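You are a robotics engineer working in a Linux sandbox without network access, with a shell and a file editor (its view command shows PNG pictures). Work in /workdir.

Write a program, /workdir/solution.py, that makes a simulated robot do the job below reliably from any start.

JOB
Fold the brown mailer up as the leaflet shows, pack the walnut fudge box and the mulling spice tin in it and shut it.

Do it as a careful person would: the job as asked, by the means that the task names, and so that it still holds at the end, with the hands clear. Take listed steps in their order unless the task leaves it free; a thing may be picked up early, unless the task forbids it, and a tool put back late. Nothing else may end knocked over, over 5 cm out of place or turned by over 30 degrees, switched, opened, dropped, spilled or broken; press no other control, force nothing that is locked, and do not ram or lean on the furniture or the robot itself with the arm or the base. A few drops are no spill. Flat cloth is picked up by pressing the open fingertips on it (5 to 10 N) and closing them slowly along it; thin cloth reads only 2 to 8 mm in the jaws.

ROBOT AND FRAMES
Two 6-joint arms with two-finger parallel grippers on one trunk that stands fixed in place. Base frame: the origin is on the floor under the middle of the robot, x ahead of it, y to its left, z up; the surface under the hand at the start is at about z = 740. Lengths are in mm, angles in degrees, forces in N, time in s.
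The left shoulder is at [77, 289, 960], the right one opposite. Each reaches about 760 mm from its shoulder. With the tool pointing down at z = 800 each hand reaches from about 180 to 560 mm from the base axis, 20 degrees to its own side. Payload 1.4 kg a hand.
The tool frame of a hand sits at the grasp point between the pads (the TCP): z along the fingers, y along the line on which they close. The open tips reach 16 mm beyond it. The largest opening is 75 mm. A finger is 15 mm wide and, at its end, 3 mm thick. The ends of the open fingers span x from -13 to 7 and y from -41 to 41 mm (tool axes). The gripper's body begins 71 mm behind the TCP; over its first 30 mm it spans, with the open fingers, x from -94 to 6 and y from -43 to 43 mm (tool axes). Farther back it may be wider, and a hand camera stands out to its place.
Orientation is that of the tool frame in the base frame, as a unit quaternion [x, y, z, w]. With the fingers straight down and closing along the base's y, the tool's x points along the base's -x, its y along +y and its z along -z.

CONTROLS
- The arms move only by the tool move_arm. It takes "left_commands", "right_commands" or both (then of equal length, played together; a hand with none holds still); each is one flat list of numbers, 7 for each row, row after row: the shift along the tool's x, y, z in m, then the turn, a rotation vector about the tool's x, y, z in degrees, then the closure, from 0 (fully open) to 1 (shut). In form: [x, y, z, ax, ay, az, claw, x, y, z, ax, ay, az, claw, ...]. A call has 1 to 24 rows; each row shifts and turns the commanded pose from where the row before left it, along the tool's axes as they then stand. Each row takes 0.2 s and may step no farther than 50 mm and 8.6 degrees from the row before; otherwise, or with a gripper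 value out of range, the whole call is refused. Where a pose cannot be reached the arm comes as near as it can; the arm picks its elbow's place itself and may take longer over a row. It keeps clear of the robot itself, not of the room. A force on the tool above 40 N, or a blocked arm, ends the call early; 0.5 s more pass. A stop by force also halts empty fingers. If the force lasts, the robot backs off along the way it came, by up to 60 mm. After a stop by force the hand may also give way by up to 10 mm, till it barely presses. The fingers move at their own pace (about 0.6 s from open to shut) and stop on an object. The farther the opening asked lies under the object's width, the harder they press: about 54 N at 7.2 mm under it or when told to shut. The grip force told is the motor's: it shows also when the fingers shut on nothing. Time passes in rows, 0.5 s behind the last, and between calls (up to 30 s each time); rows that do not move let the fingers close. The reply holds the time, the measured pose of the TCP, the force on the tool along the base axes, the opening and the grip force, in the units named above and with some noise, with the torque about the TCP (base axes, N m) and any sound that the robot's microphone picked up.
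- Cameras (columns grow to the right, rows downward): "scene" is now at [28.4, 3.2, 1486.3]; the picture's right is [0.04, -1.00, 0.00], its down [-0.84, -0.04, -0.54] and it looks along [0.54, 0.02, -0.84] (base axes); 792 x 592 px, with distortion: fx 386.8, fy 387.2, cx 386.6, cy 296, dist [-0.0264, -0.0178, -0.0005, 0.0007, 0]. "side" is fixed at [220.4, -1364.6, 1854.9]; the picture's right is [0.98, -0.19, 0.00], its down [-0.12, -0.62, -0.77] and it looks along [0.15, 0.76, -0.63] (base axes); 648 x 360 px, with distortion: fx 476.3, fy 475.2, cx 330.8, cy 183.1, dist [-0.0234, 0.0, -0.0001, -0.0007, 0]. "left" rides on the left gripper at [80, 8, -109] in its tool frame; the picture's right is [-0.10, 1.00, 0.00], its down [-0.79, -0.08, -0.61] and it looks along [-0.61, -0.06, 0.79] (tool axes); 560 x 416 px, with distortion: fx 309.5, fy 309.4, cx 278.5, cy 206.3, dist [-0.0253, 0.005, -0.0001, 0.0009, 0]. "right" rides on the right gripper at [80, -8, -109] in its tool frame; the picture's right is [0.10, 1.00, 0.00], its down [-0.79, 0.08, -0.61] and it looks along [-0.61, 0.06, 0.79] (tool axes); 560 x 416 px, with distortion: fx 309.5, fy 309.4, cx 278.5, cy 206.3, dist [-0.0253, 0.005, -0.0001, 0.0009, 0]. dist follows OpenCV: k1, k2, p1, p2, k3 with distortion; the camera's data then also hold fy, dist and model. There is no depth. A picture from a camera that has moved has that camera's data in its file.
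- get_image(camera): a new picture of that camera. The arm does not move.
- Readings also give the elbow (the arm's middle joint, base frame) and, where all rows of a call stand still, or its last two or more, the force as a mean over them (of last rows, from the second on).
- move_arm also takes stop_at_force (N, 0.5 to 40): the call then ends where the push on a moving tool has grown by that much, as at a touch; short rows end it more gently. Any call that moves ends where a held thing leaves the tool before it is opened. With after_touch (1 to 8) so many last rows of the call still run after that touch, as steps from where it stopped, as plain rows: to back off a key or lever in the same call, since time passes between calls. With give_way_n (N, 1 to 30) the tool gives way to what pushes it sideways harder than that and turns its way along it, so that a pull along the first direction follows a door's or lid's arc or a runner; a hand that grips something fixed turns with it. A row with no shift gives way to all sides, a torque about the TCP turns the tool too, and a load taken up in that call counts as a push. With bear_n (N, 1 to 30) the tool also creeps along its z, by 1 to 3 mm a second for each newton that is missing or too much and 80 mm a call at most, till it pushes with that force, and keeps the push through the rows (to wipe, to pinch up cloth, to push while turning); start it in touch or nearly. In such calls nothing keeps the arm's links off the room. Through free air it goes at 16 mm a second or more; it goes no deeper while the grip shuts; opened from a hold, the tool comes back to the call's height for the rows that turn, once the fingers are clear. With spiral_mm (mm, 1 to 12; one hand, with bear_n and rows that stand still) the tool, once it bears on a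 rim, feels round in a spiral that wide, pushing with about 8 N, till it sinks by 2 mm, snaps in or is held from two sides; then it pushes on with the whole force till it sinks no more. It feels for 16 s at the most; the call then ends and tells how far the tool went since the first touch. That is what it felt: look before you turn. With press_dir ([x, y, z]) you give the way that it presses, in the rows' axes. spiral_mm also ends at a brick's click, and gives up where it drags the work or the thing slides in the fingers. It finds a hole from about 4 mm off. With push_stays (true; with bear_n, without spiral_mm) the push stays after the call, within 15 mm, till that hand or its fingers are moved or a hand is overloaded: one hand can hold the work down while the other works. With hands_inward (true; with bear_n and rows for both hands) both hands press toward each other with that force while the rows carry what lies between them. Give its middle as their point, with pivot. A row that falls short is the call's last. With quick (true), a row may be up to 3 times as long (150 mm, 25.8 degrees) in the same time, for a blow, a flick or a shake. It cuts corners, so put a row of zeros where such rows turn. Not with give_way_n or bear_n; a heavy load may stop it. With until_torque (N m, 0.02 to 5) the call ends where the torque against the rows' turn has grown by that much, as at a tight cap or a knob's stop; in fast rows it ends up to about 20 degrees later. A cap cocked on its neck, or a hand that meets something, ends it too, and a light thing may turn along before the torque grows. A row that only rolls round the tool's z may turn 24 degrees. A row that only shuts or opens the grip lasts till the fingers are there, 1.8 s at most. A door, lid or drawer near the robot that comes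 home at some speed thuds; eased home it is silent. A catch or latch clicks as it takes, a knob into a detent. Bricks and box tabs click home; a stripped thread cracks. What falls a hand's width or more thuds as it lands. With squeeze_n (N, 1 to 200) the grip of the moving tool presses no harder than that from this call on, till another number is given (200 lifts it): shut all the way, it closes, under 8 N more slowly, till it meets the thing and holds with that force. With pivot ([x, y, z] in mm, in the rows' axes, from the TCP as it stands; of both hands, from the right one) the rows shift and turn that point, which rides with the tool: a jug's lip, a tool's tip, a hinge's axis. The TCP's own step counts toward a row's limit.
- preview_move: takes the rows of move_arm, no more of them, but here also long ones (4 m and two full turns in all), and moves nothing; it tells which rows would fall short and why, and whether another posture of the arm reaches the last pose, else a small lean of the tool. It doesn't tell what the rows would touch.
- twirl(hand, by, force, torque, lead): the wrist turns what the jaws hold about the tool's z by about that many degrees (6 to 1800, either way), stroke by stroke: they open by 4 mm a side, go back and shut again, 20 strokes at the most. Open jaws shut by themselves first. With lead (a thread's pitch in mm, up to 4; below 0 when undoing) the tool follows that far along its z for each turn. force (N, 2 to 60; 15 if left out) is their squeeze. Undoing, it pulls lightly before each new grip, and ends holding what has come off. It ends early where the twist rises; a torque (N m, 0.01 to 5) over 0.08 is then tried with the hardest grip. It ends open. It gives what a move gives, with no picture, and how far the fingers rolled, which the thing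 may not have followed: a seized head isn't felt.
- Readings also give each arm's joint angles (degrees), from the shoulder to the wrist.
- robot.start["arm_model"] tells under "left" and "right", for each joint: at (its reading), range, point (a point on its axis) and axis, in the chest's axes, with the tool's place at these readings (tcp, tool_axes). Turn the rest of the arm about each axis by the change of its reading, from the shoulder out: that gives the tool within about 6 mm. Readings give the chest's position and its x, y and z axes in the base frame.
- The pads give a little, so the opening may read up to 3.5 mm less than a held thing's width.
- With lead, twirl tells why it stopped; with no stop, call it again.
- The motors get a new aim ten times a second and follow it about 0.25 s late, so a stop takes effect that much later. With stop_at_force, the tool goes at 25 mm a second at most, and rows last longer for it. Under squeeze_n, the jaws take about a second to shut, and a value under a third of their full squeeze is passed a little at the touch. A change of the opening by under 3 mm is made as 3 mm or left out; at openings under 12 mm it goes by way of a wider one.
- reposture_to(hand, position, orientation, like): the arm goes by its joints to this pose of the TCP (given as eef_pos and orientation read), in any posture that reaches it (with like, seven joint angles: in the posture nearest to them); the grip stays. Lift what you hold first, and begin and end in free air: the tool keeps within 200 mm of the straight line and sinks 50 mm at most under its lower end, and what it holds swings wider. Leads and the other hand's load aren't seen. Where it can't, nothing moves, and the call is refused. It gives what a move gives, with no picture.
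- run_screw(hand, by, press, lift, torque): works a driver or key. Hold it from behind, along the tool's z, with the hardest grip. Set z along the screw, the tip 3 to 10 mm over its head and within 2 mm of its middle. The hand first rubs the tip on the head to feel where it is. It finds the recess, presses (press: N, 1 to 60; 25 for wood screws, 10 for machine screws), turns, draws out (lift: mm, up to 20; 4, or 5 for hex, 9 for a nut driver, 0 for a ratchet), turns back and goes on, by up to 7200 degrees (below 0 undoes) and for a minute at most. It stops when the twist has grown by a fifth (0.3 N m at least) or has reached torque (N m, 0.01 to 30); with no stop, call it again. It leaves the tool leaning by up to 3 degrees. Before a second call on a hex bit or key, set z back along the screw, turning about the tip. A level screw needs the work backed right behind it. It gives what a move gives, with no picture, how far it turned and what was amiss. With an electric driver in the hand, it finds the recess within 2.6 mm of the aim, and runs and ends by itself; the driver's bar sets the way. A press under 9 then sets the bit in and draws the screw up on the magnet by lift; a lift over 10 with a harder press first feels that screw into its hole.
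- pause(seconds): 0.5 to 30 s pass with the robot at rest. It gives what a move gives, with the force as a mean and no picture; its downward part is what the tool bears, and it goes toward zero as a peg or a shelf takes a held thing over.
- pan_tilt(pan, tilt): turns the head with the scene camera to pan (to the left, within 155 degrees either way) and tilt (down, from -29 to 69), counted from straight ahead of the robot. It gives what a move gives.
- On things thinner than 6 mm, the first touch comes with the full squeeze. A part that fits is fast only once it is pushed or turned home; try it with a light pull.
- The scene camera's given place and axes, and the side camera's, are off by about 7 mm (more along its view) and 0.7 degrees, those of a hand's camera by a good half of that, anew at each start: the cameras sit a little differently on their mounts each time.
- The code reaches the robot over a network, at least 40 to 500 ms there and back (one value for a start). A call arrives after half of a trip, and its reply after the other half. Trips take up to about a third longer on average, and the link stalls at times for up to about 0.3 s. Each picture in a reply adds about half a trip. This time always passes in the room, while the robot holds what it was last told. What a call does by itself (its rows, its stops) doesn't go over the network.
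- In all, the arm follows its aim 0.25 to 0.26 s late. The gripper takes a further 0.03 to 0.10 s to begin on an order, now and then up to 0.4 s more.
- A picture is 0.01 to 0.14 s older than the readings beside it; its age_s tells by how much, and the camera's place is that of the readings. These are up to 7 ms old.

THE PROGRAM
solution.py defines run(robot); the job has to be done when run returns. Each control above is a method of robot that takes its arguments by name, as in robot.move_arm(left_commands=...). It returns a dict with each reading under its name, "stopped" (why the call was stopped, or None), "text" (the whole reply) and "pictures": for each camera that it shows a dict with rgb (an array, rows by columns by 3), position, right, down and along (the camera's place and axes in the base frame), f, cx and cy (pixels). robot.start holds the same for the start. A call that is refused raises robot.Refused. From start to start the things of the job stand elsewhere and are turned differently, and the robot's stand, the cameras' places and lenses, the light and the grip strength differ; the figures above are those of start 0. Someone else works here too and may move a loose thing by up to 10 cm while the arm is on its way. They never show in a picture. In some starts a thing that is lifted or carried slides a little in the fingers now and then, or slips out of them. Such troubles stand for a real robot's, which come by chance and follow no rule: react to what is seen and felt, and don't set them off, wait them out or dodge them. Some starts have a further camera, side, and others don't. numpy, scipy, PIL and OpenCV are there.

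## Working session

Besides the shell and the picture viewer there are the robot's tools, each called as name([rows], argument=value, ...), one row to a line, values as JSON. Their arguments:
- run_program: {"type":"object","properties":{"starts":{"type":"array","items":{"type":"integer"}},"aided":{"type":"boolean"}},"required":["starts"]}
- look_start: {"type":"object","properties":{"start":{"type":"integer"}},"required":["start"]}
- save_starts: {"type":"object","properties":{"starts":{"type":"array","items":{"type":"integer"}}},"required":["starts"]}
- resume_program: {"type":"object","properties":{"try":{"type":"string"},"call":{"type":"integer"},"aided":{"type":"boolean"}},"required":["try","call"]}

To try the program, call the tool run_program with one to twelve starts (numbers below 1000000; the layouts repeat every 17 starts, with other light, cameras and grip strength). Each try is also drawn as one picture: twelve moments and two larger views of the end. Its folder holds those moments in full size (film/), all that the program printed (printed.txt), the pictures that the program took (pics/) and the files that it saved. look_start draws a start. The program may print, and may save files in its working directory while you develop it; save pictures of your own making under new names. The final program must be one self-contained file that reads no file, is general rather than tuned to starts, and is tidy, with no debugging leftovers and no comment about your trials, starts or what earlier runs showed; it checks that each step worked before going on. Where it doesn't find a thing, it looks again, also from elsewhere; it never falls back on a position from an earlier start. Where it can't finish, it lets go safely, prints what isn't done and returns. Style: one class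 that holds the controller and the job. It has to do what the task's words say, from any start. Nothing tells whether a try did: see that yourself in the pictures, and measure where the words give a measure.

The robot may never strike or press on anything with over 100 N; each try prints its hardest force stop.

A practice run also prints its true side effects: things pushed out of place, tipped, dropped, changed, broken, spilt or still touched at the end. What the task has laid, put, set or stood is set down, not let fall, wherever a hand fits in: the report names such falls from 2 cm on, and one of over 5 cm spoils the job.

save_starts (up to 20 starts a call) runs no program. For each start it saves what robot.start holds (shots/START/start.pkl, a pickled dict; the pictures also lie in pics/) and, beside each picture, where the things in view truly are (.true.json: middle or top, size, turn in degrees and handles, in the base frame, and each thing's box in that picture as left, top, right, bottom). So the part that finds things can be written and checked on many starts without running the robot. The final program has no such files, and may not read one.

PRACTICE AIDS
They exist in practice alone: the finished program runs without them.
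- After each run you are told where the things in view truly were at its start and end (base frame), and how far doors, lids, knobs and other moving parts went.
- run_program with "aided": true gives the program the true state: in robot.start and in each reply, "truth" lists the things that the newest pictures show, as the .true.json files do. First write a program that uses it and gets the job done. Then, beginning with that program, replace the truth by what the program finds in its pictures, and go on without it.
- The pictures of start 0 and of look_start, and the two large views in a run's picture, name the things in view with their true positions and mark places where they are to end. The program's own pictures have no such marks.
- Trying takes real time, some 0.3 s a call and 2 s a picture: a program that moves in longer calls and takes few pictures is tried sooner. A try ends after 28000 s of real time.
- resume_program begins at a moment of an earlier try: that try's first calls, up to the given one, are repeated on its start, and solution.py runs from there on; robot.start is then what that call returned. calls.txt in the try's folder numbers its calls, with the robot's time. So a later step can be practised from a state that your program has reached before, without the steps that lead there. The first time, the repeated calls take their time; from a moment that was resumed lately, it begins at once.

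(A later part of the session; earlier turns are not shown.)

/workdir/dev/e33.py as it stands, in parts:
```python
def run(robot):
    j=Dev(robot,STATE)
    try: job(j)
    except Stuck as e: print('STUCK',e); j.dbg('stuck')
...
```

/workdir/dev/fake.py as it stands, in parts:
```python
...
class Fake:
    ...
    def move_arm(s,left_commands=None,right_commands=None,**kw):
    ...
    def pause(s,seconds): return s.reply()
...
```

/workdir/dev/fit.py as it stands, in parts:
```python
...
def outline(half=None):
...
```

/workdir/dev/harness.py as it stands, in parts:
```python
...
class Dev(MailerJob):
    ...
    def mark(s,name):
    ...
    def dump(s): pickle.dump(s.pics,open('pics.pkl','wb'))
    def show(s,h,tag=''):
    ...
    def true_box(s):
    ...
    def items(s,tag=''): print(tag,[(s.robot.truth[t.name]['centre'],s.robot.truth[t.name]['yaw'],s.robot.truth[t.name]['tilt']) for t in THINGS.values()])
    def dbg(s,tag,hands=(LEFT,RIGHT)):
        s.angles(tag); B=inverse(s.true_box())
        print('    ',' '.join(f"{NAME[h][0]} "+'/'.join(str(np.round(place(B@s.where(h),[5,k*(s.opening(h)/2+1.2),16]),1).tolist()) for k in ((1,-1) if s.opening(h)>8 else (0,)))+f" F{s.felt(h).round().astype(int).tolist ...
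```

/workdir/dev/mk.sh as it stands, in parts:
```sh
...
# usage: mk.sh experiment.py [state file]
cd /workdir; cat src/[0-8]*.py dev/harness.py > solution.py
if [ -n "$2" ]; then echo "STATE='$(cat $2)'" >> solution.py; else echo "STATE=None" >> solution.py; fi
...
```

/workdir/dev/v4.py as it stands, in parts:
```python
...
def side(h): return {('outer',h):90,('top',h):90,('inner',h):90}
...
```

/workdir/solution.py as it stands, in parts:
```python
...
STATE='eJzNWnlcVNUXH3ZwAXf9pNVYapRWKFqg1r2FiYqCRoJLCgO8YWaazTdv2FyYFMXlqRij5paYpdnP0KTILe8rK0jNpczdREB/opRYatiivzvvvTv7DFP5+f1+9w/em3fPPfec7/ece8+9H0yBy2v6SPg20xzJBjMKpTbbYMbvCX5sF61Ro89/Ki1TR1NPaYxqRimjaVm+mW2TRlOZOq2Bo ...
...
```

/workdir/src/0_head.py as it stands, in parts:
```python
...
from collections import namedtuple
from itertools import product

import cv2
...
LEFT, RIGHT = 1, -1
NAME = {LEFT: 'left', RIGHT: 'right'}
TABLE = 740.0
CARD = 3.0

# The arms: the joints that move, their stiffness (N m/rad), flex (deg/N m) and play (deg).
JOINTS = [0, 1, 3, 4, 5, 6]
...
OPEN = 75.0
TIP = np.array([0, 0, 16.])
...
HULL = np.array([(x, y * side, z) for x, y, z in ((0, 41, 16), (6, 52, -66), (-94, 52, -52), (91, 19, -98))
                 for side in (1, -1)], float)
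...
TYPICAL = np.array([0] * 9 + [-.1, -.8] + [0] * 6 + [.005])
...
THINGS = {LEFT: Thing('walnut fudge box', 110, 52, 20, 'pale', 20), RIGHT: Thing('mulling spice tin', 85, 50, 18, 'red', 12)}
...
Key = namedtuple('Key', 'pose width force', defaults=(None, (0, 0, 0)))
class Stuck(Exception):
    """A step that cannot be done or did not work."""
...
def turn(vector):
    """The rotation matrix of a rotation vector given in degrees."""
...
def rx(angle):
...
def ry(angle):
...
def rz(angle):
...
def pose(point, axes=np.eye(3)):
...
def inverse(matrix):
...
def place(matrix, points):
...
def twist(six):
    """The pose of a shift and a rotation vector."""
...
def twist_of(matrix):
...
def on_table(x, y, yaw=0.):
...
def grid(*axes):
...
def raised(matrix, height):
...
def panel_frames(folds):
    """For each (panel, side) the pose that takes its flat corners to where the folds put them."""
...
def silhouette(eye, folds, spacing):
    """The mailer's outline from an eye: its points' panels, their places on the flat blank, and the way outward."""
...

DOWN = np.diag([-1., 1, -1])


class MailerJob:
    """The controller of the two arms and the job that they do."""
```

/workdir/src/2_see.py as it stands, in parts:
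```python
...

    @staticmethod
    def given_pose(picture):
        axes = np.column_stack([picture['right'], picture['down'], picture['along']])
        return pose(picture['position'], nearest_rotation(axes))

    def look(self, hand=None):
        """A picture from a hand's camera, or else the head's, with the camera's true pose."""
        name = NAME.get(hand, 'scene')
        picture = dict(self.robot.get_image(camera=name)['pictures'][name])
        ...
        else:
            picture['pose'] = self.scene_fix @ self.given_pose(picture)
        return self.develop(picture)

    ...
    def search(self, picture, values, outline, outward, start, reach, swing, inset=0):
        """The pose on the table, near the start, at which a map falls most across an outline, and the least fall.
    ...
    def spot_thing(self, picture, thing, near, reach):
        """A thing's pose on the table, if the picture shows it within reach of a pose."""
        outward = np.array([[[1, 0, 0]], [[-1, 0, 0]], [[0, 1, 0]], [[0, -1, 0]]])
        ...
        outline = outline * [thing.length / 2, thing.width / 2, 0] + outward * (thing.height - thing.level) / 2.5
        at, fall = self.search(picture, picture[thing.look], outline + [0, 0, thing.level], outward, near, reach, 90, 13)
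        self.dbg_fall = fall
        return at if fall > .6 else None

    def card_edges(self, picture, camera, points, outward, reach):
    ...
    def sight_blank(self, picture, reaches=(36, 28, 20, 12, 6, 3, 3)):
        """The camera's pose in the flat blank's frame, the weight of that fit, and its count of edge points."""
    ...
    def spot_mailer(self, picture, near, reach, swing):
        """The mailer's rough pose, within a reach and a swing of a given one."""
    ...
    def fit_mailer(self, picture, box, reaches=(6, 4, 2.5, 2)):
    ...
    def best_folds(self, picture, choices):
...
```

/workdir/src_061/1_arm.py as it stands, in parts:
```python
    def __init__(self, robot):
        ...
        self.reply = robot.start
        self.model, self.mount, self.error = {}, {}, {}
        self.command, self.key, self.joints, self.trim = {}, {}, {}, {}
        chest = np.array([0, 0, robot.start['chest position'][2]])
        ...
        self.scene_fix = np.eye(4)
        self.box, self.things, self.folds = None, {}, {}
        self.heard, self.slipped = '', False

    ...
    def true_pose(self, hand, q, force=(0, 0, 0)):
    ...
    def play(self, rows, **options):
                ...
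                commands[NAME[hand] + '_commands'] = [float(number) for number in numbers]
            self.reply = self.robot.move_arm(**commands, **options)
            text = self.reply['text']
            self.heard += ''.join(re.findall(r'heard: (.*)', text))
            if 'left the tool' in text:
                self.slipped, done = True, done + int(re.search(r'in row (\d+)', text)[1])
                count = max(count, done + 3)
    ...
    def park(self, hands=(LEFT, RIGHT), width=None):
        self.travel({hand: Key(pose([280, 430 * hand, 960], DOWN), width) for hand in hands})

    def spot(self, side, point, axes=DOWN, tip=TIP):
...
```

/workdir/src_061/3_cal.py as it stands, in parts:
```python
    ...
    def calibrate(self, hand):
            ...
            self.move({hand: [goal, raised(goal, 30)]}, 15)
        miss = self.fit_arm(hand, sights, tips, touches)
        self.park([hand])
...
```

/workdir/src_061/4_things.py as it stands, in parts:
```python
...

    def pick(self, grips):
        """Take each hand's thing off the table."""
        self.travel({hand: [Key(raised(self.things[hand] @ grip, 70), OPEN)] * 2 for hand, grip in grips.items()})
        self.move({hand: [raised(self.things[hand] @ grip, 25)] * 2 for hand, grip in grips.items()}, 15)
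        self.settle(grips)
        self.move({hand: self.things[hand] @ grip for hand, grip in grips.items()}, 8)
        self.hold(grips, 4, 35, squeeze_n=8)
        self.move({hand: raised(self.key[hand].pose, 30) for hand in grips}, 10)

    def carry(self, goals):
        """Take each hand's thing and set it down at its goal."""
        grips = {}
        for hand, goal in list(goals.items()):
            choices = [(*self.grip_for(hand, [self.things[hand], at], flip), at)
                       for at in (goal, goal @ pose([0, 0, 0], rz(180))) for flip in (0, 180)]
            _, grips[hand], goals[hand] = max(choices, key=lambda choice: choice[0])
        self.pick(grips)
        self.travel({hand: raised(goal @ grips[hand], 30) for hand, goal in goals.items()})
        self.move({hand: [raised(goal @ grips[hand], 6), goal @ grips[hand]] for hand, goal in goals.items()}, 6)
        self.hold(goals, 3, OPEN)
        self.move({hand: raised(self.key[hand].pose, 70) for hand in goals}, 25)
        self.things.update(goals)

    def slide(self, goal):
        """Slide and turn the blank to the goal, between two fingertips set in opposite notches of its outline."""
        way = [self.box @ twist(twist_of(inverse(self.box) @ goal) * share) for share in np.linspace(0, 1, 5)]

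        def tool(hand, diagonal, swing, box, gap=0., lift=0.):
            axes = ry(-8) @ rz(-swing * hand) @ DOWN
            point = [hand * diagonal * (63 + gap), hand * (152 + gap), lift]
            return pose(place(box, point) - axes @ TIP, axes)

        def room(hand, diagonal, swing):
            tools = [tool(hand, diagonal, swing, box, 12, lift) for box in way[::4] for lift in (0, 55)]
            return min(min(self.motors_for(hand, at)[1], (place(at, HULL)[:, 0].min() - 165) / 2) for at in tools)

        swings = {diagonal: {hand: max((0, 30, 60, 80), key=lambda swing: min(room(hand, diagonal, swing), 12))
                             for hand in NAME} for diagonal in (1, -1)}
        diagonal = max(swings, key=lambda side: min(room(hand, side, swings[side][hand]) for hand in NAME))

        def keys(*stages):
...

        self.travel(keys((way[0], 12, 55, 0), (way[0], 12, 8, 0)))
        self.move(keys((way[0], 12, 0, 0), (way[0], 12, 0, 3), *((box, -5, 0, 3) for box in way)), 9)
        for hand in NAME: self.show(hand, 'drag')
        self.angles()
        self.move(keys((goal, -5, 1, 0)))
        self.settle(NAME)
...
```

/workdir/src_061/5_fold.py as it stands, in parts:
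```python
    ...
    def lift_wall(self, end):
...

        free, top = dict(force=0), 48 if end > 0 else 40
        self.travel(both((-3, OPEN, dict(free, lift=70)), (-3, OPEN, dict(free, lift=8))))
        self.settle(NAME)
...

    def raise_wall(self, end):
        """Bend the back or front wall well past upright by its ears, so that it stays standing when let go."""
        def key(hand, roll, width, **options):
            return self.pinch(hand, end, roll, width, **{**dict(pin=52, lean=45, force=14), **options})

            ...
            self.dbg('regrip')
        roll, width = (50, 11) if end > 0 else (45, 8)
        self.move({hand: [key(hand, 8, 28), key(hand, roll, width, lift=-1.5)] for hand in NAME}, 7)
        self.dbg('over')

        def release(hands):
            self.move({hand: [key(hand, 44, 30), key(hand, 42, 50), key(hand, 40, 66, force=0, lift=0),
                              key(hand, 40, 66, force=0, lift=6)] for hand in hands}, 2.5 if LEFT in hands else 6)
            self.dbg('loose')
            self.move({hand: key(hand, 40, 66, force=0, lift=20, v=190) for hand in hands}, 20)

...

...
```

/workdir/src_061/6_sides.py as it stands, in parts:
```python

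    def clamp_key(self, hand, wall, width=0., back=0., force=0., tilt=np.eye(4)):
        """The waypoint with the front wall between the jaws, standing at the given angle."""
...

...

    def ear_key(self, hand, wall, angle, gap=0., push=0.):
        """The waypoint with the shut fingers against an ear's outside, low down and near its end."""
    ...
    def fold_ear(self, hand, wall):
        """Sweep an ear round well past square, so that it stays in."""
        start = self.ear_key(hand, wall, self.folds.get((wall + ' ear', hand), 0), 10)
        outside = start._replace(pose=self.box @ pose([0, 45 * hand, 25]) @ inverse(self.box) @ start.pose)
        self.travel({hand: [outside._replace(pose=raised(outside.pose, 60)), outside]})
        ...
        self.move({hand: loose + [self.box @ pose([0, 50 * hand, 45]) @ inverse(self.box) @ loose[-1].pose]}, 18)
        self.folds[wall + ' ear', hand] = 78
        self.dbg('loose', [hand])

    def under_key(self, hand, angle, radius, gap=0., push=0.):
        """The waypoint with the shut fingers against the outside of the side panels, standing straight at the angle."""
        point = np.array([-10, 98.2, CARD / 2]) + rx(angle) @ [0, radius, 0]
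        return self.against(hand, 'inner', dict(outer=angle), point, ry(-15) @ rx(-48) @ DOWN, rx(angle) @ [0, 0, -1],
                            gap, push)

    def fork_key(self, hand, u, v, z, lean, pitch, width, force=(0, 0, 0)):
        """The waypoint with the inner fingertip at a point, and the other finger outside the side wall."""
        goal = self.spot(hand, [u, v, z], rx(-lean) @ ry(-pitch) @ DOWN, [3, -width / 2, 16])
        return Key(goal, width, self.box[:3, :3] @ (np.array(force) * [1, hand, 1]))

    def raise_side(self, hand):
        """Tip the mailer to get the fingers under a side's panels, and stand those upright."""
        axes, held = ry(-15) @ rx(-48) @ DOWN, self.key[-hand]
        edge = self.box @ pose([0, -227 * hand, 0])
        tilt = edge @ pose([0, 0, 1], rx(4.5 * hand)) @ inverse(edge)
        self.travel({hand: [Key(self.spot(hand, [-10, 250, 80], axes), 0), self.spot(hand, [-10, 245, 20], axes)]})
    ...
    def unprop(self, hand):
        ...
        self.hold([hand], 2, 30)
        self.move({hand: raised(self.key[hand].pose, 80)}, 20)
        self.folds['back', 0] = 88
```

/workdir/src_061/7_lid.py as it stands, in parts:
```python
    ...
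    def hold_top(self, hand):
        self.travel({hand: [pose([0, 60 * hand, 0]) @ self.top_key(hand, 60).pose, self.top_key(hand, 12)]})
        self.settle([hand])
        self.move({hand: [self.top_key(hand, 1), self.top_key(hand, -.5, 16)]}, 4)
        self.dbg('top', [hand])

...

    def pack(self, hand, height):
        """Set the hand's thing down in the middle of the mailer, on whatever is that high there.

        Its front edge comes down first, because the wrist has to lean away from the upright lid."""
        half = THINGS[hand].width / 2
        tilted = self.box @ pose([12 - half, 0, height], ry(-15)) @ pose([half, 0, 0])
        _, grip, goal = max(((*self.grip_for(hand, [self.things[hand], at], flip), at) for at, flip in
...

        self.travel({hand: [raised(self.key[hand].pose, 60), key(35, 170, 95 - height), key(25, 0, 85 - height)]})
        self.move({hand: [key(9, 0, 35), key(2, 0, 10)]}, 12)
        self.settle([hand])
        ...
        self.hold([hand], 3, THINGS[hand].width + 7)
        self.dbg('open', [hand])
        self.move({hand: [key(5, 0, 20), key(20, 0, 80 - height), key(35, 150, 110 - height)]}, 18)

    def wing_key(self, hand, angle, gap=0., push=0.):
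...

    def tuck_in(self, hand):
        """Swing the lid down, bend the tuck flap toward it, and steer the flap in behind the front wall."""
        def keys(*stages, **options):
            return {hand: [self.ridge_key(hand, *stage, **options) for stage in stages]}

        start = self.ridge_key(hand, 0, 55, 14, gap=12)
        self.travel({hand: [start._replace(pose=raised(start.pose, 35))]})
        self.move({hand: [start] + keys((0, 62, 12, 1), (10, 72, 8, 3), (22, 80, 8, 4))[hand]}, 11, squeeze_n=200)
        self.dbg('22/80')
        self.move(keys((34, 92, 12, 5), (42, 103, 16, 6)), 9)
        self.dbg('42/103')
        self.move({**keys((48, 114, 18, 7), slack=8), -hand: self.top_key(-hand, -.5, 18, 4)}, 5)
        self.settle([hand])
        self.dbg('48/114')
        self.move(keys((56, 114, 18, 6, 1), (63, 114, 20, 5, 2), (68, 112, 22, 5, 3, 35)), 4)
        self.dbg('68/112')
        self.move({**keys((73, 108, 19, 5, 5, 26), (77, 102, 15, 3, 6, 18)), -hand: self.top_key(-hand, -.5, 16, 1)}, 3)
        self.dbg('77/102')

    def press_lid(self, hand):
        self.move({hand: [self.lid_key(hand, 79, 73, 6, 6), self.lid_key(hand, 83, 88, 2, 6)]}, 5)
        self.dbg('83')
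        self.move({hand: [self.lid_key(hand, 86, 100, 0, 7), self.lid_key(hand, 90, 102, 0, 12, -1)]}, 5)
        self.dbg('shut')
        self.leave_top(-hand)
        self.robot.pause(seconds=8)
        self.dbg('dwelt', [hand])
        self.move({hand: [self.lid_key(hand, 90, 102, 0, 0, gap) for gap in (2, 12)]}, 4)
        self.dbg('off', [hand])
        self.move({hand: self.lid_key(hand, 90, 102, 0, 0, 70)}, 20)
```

```bash
cd /workdir; python3 - <<'EOF'
def sub(path, *pairs):
    s=open(path).read()
    for a,b in zip(pairs[::2],pairs[1::2]):
        assert s.count(a)==1,(path,a,s.count(a))
        s=s.replace(a,b)
    open(path,'w').write(s)
def cut(path,a,b,new):
    s=open(path).read(); i=s.index(a); k=s.index(b,i) if b else len(s); open(path,'w').write(s[:i]+new+s[k:])

sub('src/0_head.py',
"""        self.box, self.things, self.folds = None, {}, {}
""","""        self.box = self.bench = self.home = on_table(370, 0)
        self.folds = dict.fromkeys(panel_frames({}), 0.)
        self.things, self.held, self.doubted = {}, {}, set()
""",
"""DOWN = np.diag([-1., 1, -1])
""","""def apart(a, b):
    \"\"\"How far two poses on the table differ, at 150 mm from their middles.\"\"\"
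    offset = twist_of(inverse(a) @ b)
    return np.linalg.norm(offset[:2]) + 150 * abs(np.radians(offset[5]))


def side_folds(side, outer, top, inner):
    return {('outer', side): outer, ('top', side): top, ('inner', side): inner}


DOWN = np.diag([-1., 1, -1])
""")
sub('src/1_arm.py',
"""            self.reply = self.robot.move_arm(**commands, **options)
""","""            try:
                self.reply = self.robot.move_arm(**commands, **options)
            except self.robot.Refused as refusal:
                self.reply = {**self.reply, 'stopped': str(refusal), 'text': ''}
""",
"""        self.travel({hand: Key(pose([280, 430 * hand, 960], DOWN), width) for hand in hands})
""","""        away = pose([280, 430, 960], DOWN), pose([280, -430, 960], DOWN)
        ways = {hand: Key(goal, width) for hand, goal in zip(NAME, away)
                if hand in hands and not np.allclose(goal, self.key[hand].pose, atol=.05)}
        if ways:
            self.travel(ways)
""")
sub('src/2_see.py',
"self.scene_fix @ self.given_pose(picture)","self.given_pose(picture) @ self.scene_fix",
"""        self.dbg_fall = fall
        return at if fall > .6 else None
""","""        return at, fall
""",
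"""A thing's pose on the table, if the picture shows it within reach of a pose.""","""A thing's likeliest pose within reach of a given one, and how clearly it shows there, up to 1.""",
"""        at, fall = self.search(picture, picture[thing.look], outline + [0, 0, thing.level], outward, near, reach, 90, 13)
        return at, fall
""","""        return self.search(picture, picture[thing.look], outline + [0, 0, thing.level], outward, near, reach, 90, 13)
""")
open('src/2_see.py','a').write('''
    def peek(self, hand, target, distance=330):
        """A picture of a point from a hand's camera, taken from above and from the hand's own side."""
        goals = []
        for swing, lean in product((80, 55, 30, 0), (12, 0, -15)):
            axes = rz(-swing * hand) @ ry(-lean) @ DOWN
            camera = target - axes @ turn([0, 14, 0]) @ self.mount[hand][:3, 2] * distance
            goals.append(pose(camera - axes @ self.mount[hand][:3, 3], axes))
        for goal in goals:
            if place(goal, HULL)[:, 0].min() > 190 and self.reaches(hand, [goal], 4):
                self.travel({hand: [Key(goal, OPEN)] * 2})
                picture = self.look(hand)
                self.park([hand])
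                return picture
        return self.look(hand)

    def views(self, target):
        """Pictures of a point, from the head first, and then from each hand in turn."""
        yield self.look()
        for hand in sorted(NAME, key=lambda hand: -hand * target[1]):
            yield self.peek(hand, target)

    def find_blank(self):
        """Find the flat blank, and use it to correct the pose of the head's camera."""
        for pan, tilt in (8, 60), (-20, 55), (30, 55):
            self.reply = self.robot.pan_tilt(pan=pan, tilt=tilt)
            picture = self.look()
            self.box = self.spot_mailer(picture, on_table(380, 0), 240, 75)
            camera, _, count = self.sight_blank(picture, (8, 5, 3, 3))
            if count > 200:
                self.scene_fix = inverse(self.given_pose(picture)) @ self.box @ camera
                self.bench = on_table(np.clip(380, self.box[0, 3] - 90, self.box[0, 3] + 75), 0)
                return
        raise Stuck('the blank is not in sight')

    def survey(self, *scans, views=None):
        """Find the mailer anew. Each scan lists changes to its folds, the expected one first; take over the one seen."""
        for scan in scans:
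            self.folds.update(scan[0])
        for picture in views or self.views(self.box[:3, 3]):
            before = self.box, dict(self.folds)
            for _ in range(3):
                self.box, fitted, share = self.fit_mailer(picture, self.spot_mailer(picture, self.box, 125, 35))
                folds = dict(self.folds)
                for scan in scans:
                    self.folds.update(self.best_folds(picture, scan))
                if folds == self.folds:
                    break
            self.dbg_survey(picture, fitted, share)
            if share > .5:
                if 30 < self.folds['back', 0] < 80:
                    self.folds['back', 0] = fitted['back', 0] - 1
                return
            self.box, self.folds = before
        raise Stuck('the mailer is not in sight')

    def approach(self, ways):
        """Bring the hands near the mailer, and make sure that it has not been moved meanwhile."""
        self.travel(ways)
        picture = self.look()
        there, _, share = self.fit_mailer(picture, self.spot_mailer(picture, self.box, 125, 35), (4, 2))
        if apart(there, self.box) > 12 and share > max(.3, self.fit_mailer(picture, self.box, (2,))[2] + .1):
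            raise Stuck('the mailer has been moved')

    def find_thing(self, hand):
        """Find a hand's thing on the table, with the head's camera or else with that hand's."""
        for target in None, (400, 350), (400, 520), (520, 300), (300, 250):
            picture = self.peek(hand, np.array([target[0], target[1] * hand, TABLE])) if target else self.look()
            at, clear = self.spot_thing(picture, THINGS[hand], on_table(410, 370 * hand), 260)
            self.dbg_thing(hand, at, clear)
            if clear > .62:
                self.things[hand] = at
                return
        raise Stuck(f'the {THINGS[hand].name} is not in sight')
''')
cut('src/3_cal.py',"        miss = self.fit_arm(hand, sights, tips, touches)",None,'''        self.miss[hand] = self.fit_arm(hand, sights, tips, touches)
        self.dbg_note(f'cal {NAME[hand]} sights {len(sights)} tips {len(tips)} touches {len(touches)} miss {self.miss[hand]:.1f} {self.error[hand][:11]}')

    def calibrated(self, hand):
        """Whether the arm's errors explain what it saw and felt, with the blank lying still all the while."""
        before = self.box
        self.survey()
        if self.miss[hand] < 2.5 and apart(before, self.box) < 4:
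            self.home = pose([*np.mean([error[6:8] for error in self.error.values()], 0) / 2, 0]) @ on_table(400, 0)
            return True
        self.error[hand], self.miss[hand] = TYPICAL.copy(), np.inf
        self.key[hand] = self.key[hand]._replace(pose=self.true_pose(hand, self.joints[hand]))
        return False
''')
sub('src/0_head.py',"        self.model, self.mount, self.error = {}, {}, {}\n","        self.model, self.mount, self.error, self.miss = {}, {}, {}, dict.fromkeys(NAME, np.inf)\n")

cut('src/4_things.py',"    def pick(self, grips):","    def slide(self, goal):",'''    def pick(self, grips):
        """Take each hand's thing off the table, after a last look at it from that hand."""
        def above(hand, height, back=0):
            return raised(self.things[hand] @ grips[hand] @ pose([back, 0, 0]), height)

        self.travel({hand: [Key(above(hand, 75, 20), OPEN), above(hand, 45, 20), above(hand, 45, 20)] for hand in grips})
        for hand in grips:
            at, clear = self.spot_thing(self.look(hand), THINGS[hand], self.things[hand], 45)
            self.dbg_thing(hand, at, clear)
            if clear > .35 and apart(at, self.things[hand]) < 40:
                self.things[hand] = at
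            elif hand not in self.doubted:
                self.doubted.add(hand)
                raise Stuck(f'the {THINGS[hand].name} is not where it was')
            self.doubted.discard(hand)
        self.move({hand: [above(hand, 22)] * 2 for hand in grips}, 15)
        self.settle(grips)
        self.move({hand: above(hand, 0) for hand in grips}, 8)
        self.hold(grips, 4, 35, squeeze_n=10)
        self.held = {hand: above(hand, 0) for hand in grips}
        self.move({hand: above(hand, 18) for hand in grips}, 9)
        self.check_held()

    def holds(self, hand):
        return abs(self.opening(hand) - THINGS[hand].width + 1) < 5

    def check_held(self):
        for hand in self.held:
            if not self.holds(hand):
                raise Stuck(f'the {THINGS[hand].name} is not in the jaws')

    def set_down(self, goals):
        """Lower the held things to the given poses of the tools, and let go of them."""
        self.move({hand: [raised(goal, 6), goal] for hand, goal in goals.items()}, 6)
        self.hold(goals, 3, OPEN)
        self.held = {}
        self.move({hand: raised(goal, 70) for hand, goal in goals.items()}, 25)

    def in_the_way(self, hand):
        thing = THINGS[hand]
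        corners = place(self.things[hand], grid([-.5, .5], [-.5, .5], [0]) * [thing.length, thing.width, 0])
        return (corners[:, 1] * hand).min() < 315

    def way_clear(self):
        for hand in NAME:
            self.find_thing(hand)
        return not any(map(self.in_the_way, NAME))

    def clear_way(self):
        """Set the things that lie where the hands have to work farther aside."""
        blank = place(self.box, silhouette(np.array([0, 0, 1000.]), {}, 20)[1])
        grips, goals = {}, {}
        for hand in filter(self.in_the_way, self.things):
            aside = max(385, (blank[np.abs(blank[:, 0] - 360) < 85, 1] * hand).max() + 55)
            choices = [(*self.grip_for(hand, [self.things[hand], at], flip), at)
                       for at in (on_table(360, aside * hand, yaw) for yaw in (0, 180)) for flip in (0, 180)]
            _, grips[hand], goal = max(choices, key=lambda choice: choice[0])
            goals[hand] = goal @ grips[hand]
        if grips:
            self.pick(grips)
            self.travel({hand: raised(goal, 18) for hand, goal in goals.items()})
            self.held = goals
            self.check_held()
            self.set_down(goals)

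    def squared(self):
        self.survey()
        offset = twist_of(inverse(self.bench) @ self.box)
        return np.abs(offset[:2]).max() < 15 and abs(offset[5]) < 4

''')
sub('src/4_things.py',
'''    def slide(self, goal):
        """Slide and turn the blank to the goal, between two fingertips set in opposite notches of its outline."""
        way = [self.box @ twist(twist_of(inverse(self.box) @ goal) * share) for share in np.linspace(0, 1, 5)]
''','''    def slide(self):
        """Slide and turn the blank square before the robot, between two fingertips in opposite notches of its outline."""
        offset = twist_of(inverse(self.box) @ self.bench)
        way = [self.box @ twist(offset * share / max(1, abs(offset[5]) / 25)) for share in np.linspace(0, 1, 5)]
        goal = way[-1]
''',
"        self.travel(keys((way[0], 12, 55, 0), (way[0], 12, 8, 0)))","        self.approach(keys((way[0], 12, 55, 0), (way[0], 12, 8, 0)))",
"""        for hand in NAME: self.show(hand, 'drag')
        self.angles()
""","""        self.dbg('slid')
""")

sub('src/5_fold.py',
"        self.travel(both((-3, OPEN, dict(free, lift=70)), (-3, OPEN, dict(free, lift=8))))","        self.approach(both((-3, OPEN, dict(free, lift=70)), (-3, OPEN, dict(free, lift=8))))",
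"""                              key(hand, 40, 66, force=0, lift=6)] for hand in hands}, 2.5 if LEFT in hands else 6)""",
"""                              key(hand, 40, 66, force=0, lift=7, pin=pin)] for hand in hands}, 2.5 if LEFT in hands else 6)""",
"key(hand, 40, 66, force=0, lift=20, v=190)","key(hand, 40, 66, force=0, lift=20, v=190, pin=pin)",
"        roll, width = (50, 11) if end > 0 else (45, 8)\n","        roll, width, pin = (50, 11, 50) if end > 0 else (45, 8, 42)\n")
open('src/5_fold.py','a').write('''
    def wall_stands(self, wall):
        angles = [65, *range(0, 91, 10)] if wall == 'back' else [81, *range(0, 60, 10), *range(60, 100, 3)]
        self.survey([{(wall, 0): angle} for angle in angles])
        if wall == 'back':
            return self.folds[wall, 0] > 50
        self.folds[wall, 0] += 5 * (self.folds[wall, 0] > 30)
        return self.folds[wall, 0] > 79
''')

cut('src/6_sides.py',"    def clamp_key(","    def ear_key(",'''    def clamp_key(self, hand, width=0., back=0., force=0.):
        """The waypoint with the front wall between the jaws."""
        lean, height = (52, 42) if min(self.folds['outer', side] for side in NAME) > 80 else (35, 22)
        tilt = ry(min(self.folds['front', 0] + 1, 89) - 90)
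        point = [-59, 45, CARD / 2] + tilt @ [0, 0, height + back]
        return Key(self.spot(hand, point, tilt @ rx(-lean) @ rz(-90) @ DOWN), width, (0, 0, force))

    def steady(self, hand):
        """Take the front wall in the jaws, slide the mailer by it to where both arms work best, and hold it down."""
        self.approach({hand: [self.clamp_key(hand, 34, 110), self.clamp_key(hand, 34, 55)]})
        self.move({hand: self.clamp_key(hand, 34)}, 15)
        self.settle([hand])
        self.move({hand: [self.clamp_key(hand, 20, .3), self.clamp_key(hand, 10)]}, squeeze_n=30)
        self.hold([hand], 2, 0)
        if apart(self.box, self.home) > 14:
            start, self.box = self.clamp_key(hand).pose, self.home
            self.move({hand: [raised(start, 2), raised(self.clamp_key(hand).pose, 2)]}, 12)
            self.settle([hand])
        self.move({hand: self.clamp_key(hand, force=10)})
        box, _, share = self.fit_mailer(self.look(), self.box, (4, 2.5, 2))
        self.dbg_note(f'steady w={self.opening(hand)} share {share:.2f} shift {twist_of(inverse(self.box) @ box)[[0, 1, 5]]} {self.dbg_off(box)}')
        if share > .35:
            self.box = box

    def let_go(self, hand):
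        self.move({hand: self.key[hand].pose})
        self.hold([hand], 2, 35)
        clear = raised(self.key[hand].pose, 70)
        self.move({hand: [clear, pose([0, 130 * hand, 30]) @ clear]}, 25)

''')
sub('src/6_sides.py',
"""        start = self.ear_key(hand, wall, self.folds.get((wall + ' ear', hand), 0), 10)
""","""        start = self.ear_key(hand, wall, 0, 10)
""",
"""        self.folds[wall + ' ear', hand] = 78
        self.dbg('loose', [hand])
""","""        self.dbg('loose', [hand])

    def fold_ears(self, hand):
        self.steady(-hand)
        for wall in 'back', 'front':
            if self.folds[wall + ' ear', hand] < 70:
                self.fold_ear(hand, wall)
        self.park([hand])
        self.let_go(-hand)

    def ears_in(self, side):
        ears = [(wall + ' ear', side) for wall in ('back', 'front')]
        self.survey(*([{ear: angle} for angle in (88, 0, 25, 50)] for ear in ears))
        return all(self.folds[ear] > 70 for ear in ears)
""",
"""        self.move({hand: raised(self.key[hand].pose, 80)}, 20)
        self.folds['back', 0] = 88
""","""        self.move({hand: raised(self.key[hand].pose, 80)}, 20)

    def fold_side(self, hand):
        \"\"\"Stand a side wall up and lock it; till one is locked, the other hand has to keep the back wall upright.\"\"\"
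        self.steady(-hand)
        self.raise_side(hand)
        self.bend_side(hand)
        if self.folds['outer', -hand] < 80:
            self.let_go(-hand)
            self.prop_back(-hand)
            self.lock_side(hand)
            self.unprop(-hand)
        else:
            self.lock_side(hand)
            self.let_go(-hand)

    def side_locked(self, side):
        loose = {key: self.folds[key] for key in (('front', 0), ('back', 0))}
        self.survey([{**side_folds(side, 90, 90, 90), ('front', 0): 89, ('back', 0): 89}]
                    + [{**side_folds(side, *angles), **loose} for angles in ((52, 50, 50), (45, 10, 10), (0, 0, 0))])
        return self.folds['outer', side] > 80
""")

sub('src/7_lid.py',
"        self.travel({hand: [pose([0, 60 * hand, 0]) @ self.top_key(hand, 60).pose, self.top_key(hand, 12)]})",
"        self.approach({hand: [pose([0, 60 * hand, 0]) @ self.top_key(hand, 60).pose, self.top_key(hand, 12)]})",
"self.top_key(hand, -.5, 16)]}, 4)\n        self.dbg('top'","self.top_key(hand, -.5, 22)]}, 4)\n        self.dbg('top'",
"""    def pack(self, hand, height):
        \"\"\"Set the hand's thing down in the middle of the mailer, on whatever is that high there.
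""","""    @staticmethod
    def shelf(hand):
        \"\"\"The height at which a hand's thing lies in the mailer: the left one on the floor, the right one on top of it.\"\"\"
        return CARD + (THINGS[LEFT].height if hand == RIGHT else 0)

    def pack(self, hand):
        \"\"\"Set the hand's thing down in the middle of the mailer.
""",
"""        half = THINGS[hand].width / 2
""","""        self.find_thing(hand)
        half, height = THINGS[hand].width / 2, self.shelf(hand)
""",
"""        self.travel({hand: [raised(self.key[hand].pose, 60), key(35, 170, 95 - height), key(25, 0, 85 - height)]})
""","""        self.approach({hand: [raised(self.key[hand].pose, 25), key(35, 200, 70 - height)]})
        self.check_held()
        self.travel({hand: [key(33, 160, 88 - height), key(25, 0, 85 - height)]})
        self.check_held()
""",
"""        self.dbg('open', [hand])
        self.move({hand: [key(5, 0, 20), key(20, 0, 80 - height), key(35, 150, 110 - height)]}, 18)
""","""        self.held = {}
        self.move({hand: [key(5, 0, 20), key(20, 0, 80 - height), key(35, 150, 110 - height)]}, 18)

    def packed(self, hand):
        self.survey()
        at, clear = self.spot_thing(self.look(), THINGS[hand], raised(self.box, self.shelf(hand)), 45)
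        self.dbg_thing(hand, at, clear)
        return clear > .4
""",
"""        self.dbg('loose', [hand])

    def tuck_clamp""","""        self.dbg('loose', [hand])

    def fold_flaps(self, hand):
        \"\"\"Fold the wing on the hand's side, and before it the tuck flap if that is still straight.\"\"\"
        self.steady(-hand)
        if self.folds['tuck', 0] < 30 and hand == LEFT:
            self.crease_tuck(hand)
        if self.folds['wing', hand] < 75:
            self.fold_wing(hand)
        self.park([hand])
        self.let_go(-hand)

    def flaps_in(self, side):
        self.survey([{('wing', side): angle} for angle in (95, -10, 20, 45, 65)],
                    [{('tuck', 0): angle} for angle in (50, 0, 20, 35, 65)])
        return self.folds['wing', side] > 75 and self.folds['tuck', 0] > 30

    def tuck_clamp""")
cut('src/7_lid.py',"    def tuck_in(self, hand):",None,'''    def tuck_in(self, hand):
        """Swing the lid down, bend the tuck flap toward it, and steer the flap in behind the front wall."""
        def keys(*stages, pull, **options):
            hold = holding._replace(force=self.box[:3, :3] @ [-pull, 0, 22])
            return {hand: [self.ridge_key(hand, *stage, **options) for stage in stages], -hand: hold}

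        def follow():
            self.box = pose((place(self.where(-hand), TIP) - anchor) * [1, 0, 0]) @ box

        holding, box, anchor = self.key[-hand], self.box, place(self.where(-hand), TIP)
        start = self.ridge_key(hand, 0, 55, 14, gap=12)
        self.travel({hand: [start._replace(pose=raised(start.pose, 35))]})
        self.move({hand: start}, 11, squeeze_n=200)
        self.move(keys((0, 62, 12, 1), (10, 72, 8, 3), (22, 80, 8, 4), pull=1), 11)
        self.dbg('22/80')
        self.move(keys((34, 92, 12, 5), (42, 103, 16, 6), pull=4), 9)
        self.dbg('42/103')
        follow()
        self.move(keys((48, 114, 18, 7), pull=6, slack=8), 5)
        self.settle([hand])
        self.dbg('48/114')
        follow()
        self.move(keys((56, 114, 18, 6, 1), (63, 114, 20, 5, 2), (68, 112, 22, 5, 3, 35), pull=4), 4)
        self.dbg('68/112')
        follow()
        self.move(keys((73, 108, 19, 5, 5, 26), (77, 102, 15, 3, 6, 18), pull=1), 3)
        self.dbg('77/102')
        follow()

    def shut(self):
        self.hold_top(RIGHT)
        self.tuck_in(LEFT)
        self.move({LEFT: [self.lid_key(LEFT, 79, 73, 6, 6), self.lid_key(LEFT, 83, 88, 2, 6)]}, 5)
        self.dbg('83')
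        self.move({LEFT: [self.lid_key(LEFT, 86, 100, 0, 7), self.lid_key(LEFT, 90, 102, 0, 12, -1)]}, 5)
        self.dbg('shut')
        self.leave_top(RIGHT)
        self.robot.pause(seconds=8)
        self.move({LEFT: [self.lid_key(LEFT, 90, 102, 0, 0, gap) for gap in (2, 12)]}, 4)
        self.dbg('off', [LEFT])
        self.move({LEFT: self.lid_key(LEFT, 90, 102, 0, 0, 70)}, 20)

    def is_shut(self):
        """Seen from the head, a half open lid hides within the mailer's outline; so look from the side too."""
        lids = [{('lid', 0): 90, ('tuck', 0): 90}] + [{('lid', 0): lid, ('tuck', 0): 50} for lid in range(0, 61, 10)]
        lids += [{('lid', 0): lid, ('tuck', 0): 105} for lid in (70, 78)]
        self.survey(lids)
        box = self.box
        self.survey(lids, views=(self.peek(hand, place(box, [0, 0, 80])) for hand in NAME))
        self.box = box
        return self.folds['lid', 0] > 85
''')
open('src/8_job.py','w').write('''
    # ---------------------------------------------------------------- the job

    def withdraw(self):
        """Put down what the hands carry, let go of the card, and draw the hands clear."""
        def draw_back(hand):
            self.rebase(hand)
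            start = self.key[hand].pose
            if start[2, 3] < TABLE + 210:
                self.hold([hand], 3, min(OPEN, self.opening(hand) + 20))
                self.move({hand: raised(start @ pose([0, 0, -45]), 10)}, 12)
                self.move({hand: raised(self.key[hand].pose, 50)}, 20)

        def put_back(hand, goal):
            self.travel({hand: [raised(self.key[hand].pose, max(0, TABLE + 110 - self.key[hand].pose[2, 3])), raised(goal, 40)]})
            self.set_down({hand: goal})

        moves = [partial(put_back, hand, goal) for hand, goal in self.held.items() if self.holds(hand)]
        for move in moves + [partial(draw_back, hand) for hand in NAME] + [partial(self.park, [hand]) for hand in NAME]:
            with suppress(Stuck):
                move()
        self.held = {}

    def steps(self):
        """The job's steps, each with what does it and what tells that it is done."""
        def step(name, action, check, *arguments):
            return name, partial(action, *arguments), partial(check, *arguments)

        return [
            *(step(f'measure the {NAME[hand]} arm', self.calibrate, self.calibrated, hand) for hand in NAME),
            step('clear the way', self.clear_way, self.way_clear),
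            step('lay the blank square', self.slide, self.squared),
            *(step(f'raise the {wall} wall', self.raise_wall, self.wall_stands, wall) for wall in ('back', 'front')),
            *(step(f'fold the {NAME[hand]} ears in', self.fold_ears, self.ears_in, hand) for hand in NAME),
            *(step(f'lock the {NAME[hand]} side wall', self.fold_side, self.side_locked, hand) for hand in (RIGHT, LEFT)),
            *(step(f'pack the {THINGS[hand].name}', self.pack, self.packed, hand) for hand in NAME),
            *(step(f'fold the {NAME[hand]} wing', self.fold_flaps, self.flaps_in, hand) for hand in NAME),
            step('shut the lid', self.shut, self.is_shut)]

    def attempt(self, name, action, check):
        """Do a step, and do it again till it is seen to be done."""
        for _ in range(TRIES):
            try:
                action()
                self.park()
            except Stuck as reason:
                print(f'{name}: {reason}')
                self.withdraw()
            if check():
                return
        raise Stuck(f'it did not work in {TRIES} tries')

    def run(self):
        steps = self.steps()
        try:
            self.park()
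            self.find_blank()
            while steps:
                self.attempt(*steps[0])
                steps.pop(0)
            print('The mailer is folded, packed and shut.')
        except Stuck as reason:
            self.withdraw()
            print(f"Stopped, because {reason}. Not done: {', '.join(step[0] for step in steps)}.")
''')
sub('src/0_head.py',"from itertools import product\n","from contextlib import suppress\nfrom functools import partial\nfrom itertools import product\n","CARD = 3.0\n","CARD = 3.0\nTRIES = 5\n")
sub('src/5_fold.py',"    def raise_wall(self, end):","    def raise_wall(self, wall):","""        def key(hand, roll, width, **options):
            return self.pinch(hand, end,""","""        end = 1 if wall == 'back' else -1

        def key(hand, roll, width, **options):
            return self.pinch(hand, end,""")

# dev harness
s=open('dev/harness.py').read()
s+='''    def dbg_note(s,t): print('  ',t)
    def has_truth(s): return 'brown mailer' in s.robot.truth
    def dbg_off(s,box):
        if not s.has_truth(): return ''
        T=s.true_box()
        if not hasattr(s,'world'): s.world=pose((box[:3,3]-T[:3,3]))
        return 'off'+str(twist_of(inverse(s.world@T)@box)[[0,1,5]])
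    def dbg_survey(s,p,fitted,share):
        f=' '.join(f"{''.join(w[0] for w in k[0].split()) if ' ' in k[0] else k[0]}{' LR'[k[1]].strip()}={v:.0f}" for k,v in s.folds.items() if abs(v)>=1 and k[0] not in('top','inner'))
        print(f'   survey share {share:.2f} {s.dbg_off(s.box)} {f} fit-back {fitted["back",0]:.0f}')
        if s.has_truth(): s.angles('true')
    def dbg_thing(s,h,at,clear):
        t=s.robot.truth.get(THINGS[h].name); e=''
        if t and hasattr(s,'world'): e=twist_of(inverse(s.world@on_table(*t['centre'][:2],t['yaw']))@at)[[0,1,5]]; e[2]=(e[2]+90)%180-90; e=f"off{e} z{t['centre'][2]} tilt{t['tilt']}"
        print(f'   thing {NAME[h]} {at[:2,3]} clear {clear:.2f} {e}')
    def attempt(s,name,action,check):
        print('##',name); t=s.robot.t; s.tries=0
        def act():
            s.tries+=1
            if s.tries>s.most: raise SystemExit
            action()
        MailerJob.attempt(s,name,act,check); s.done+=1; s.log.append(f"{s.done}:{s.tries}"); s.mark(str(s.done))
    def go(s,last=99,most=3):
        s.most=most
        if not hasattr(s,'done'): s.done=0; s.log=[]; s.park(); s.find_blank(); print('blank',s.box[:2,3],twist_of(s.scene_fix),s.dbg_off(s.box))
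        try:
            for step in s.steps()[s.done:last]: s.attempt(*step)
        except Stuck as e: print('STUCK',e)
        except SystemExit: print('GAVE UP')
        except Exception: import traceback; print(traceback.format_exc()[-900:])
        s.dump(); print('\\n'*3+'LOG',' '.join(s.log),'t',s.robot.t)
'''
s=s.replace("""    def dbg(s,tag,hands=(LEFT,RIGHT)):
        s.angles(tag); B=inverse(s.true_box())""","""    def dbg(s,tag,hands=(LEFT,RIGHT)):
        if s.has_truth(): s.angles(tag)
        else: print(s.robot.n,tag,end='')
        B=inverse(getattr(s,'world',np.eye(4))@s.true_box() if s.has_truth() else s.box)""")
open('dev/harness.py','w').write(s)
open('dev/full.py','w').write('''def run(robot):
    Dev(robot,STATE).go()
''')
EOF
grep -n "def clear_way" -A4 src/4_things.py | head; dev/mk.sh dev/full.py
```

```text
Traceback (most recent call last):
  File "<stdin>", line 10, in <module>
  File "<stdin>", line 4, in sub
AssertionError: ('src/0_head.py', '        self.box, self.things, self.folds = None, {}, {}\n', 0)
cat: dev/full.py: No such file or directory
```

```bash
cd /workdir; grep -n "self.box, self.things\|^DOWN\|^class " src/*.py; ls -t /tmp/bash_jobs.$UID/ | head -3; ls /tmp/bash_jobs.$UID/$(ls -t /tmp/bash_jobs.$UID/ | sed -n 2p)
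```

```text
src/0_head.py:65:class Stuck(Exception):
src/0_head.py:213:DOWN = np.diag([-1., 1, -1])
src/0_head.py:216:class MailerJob:
src/1_arm.py:18:        self.box, self.things, self.folds = None, {}, {}
e5abd62c3408
e5abd62c3408
```

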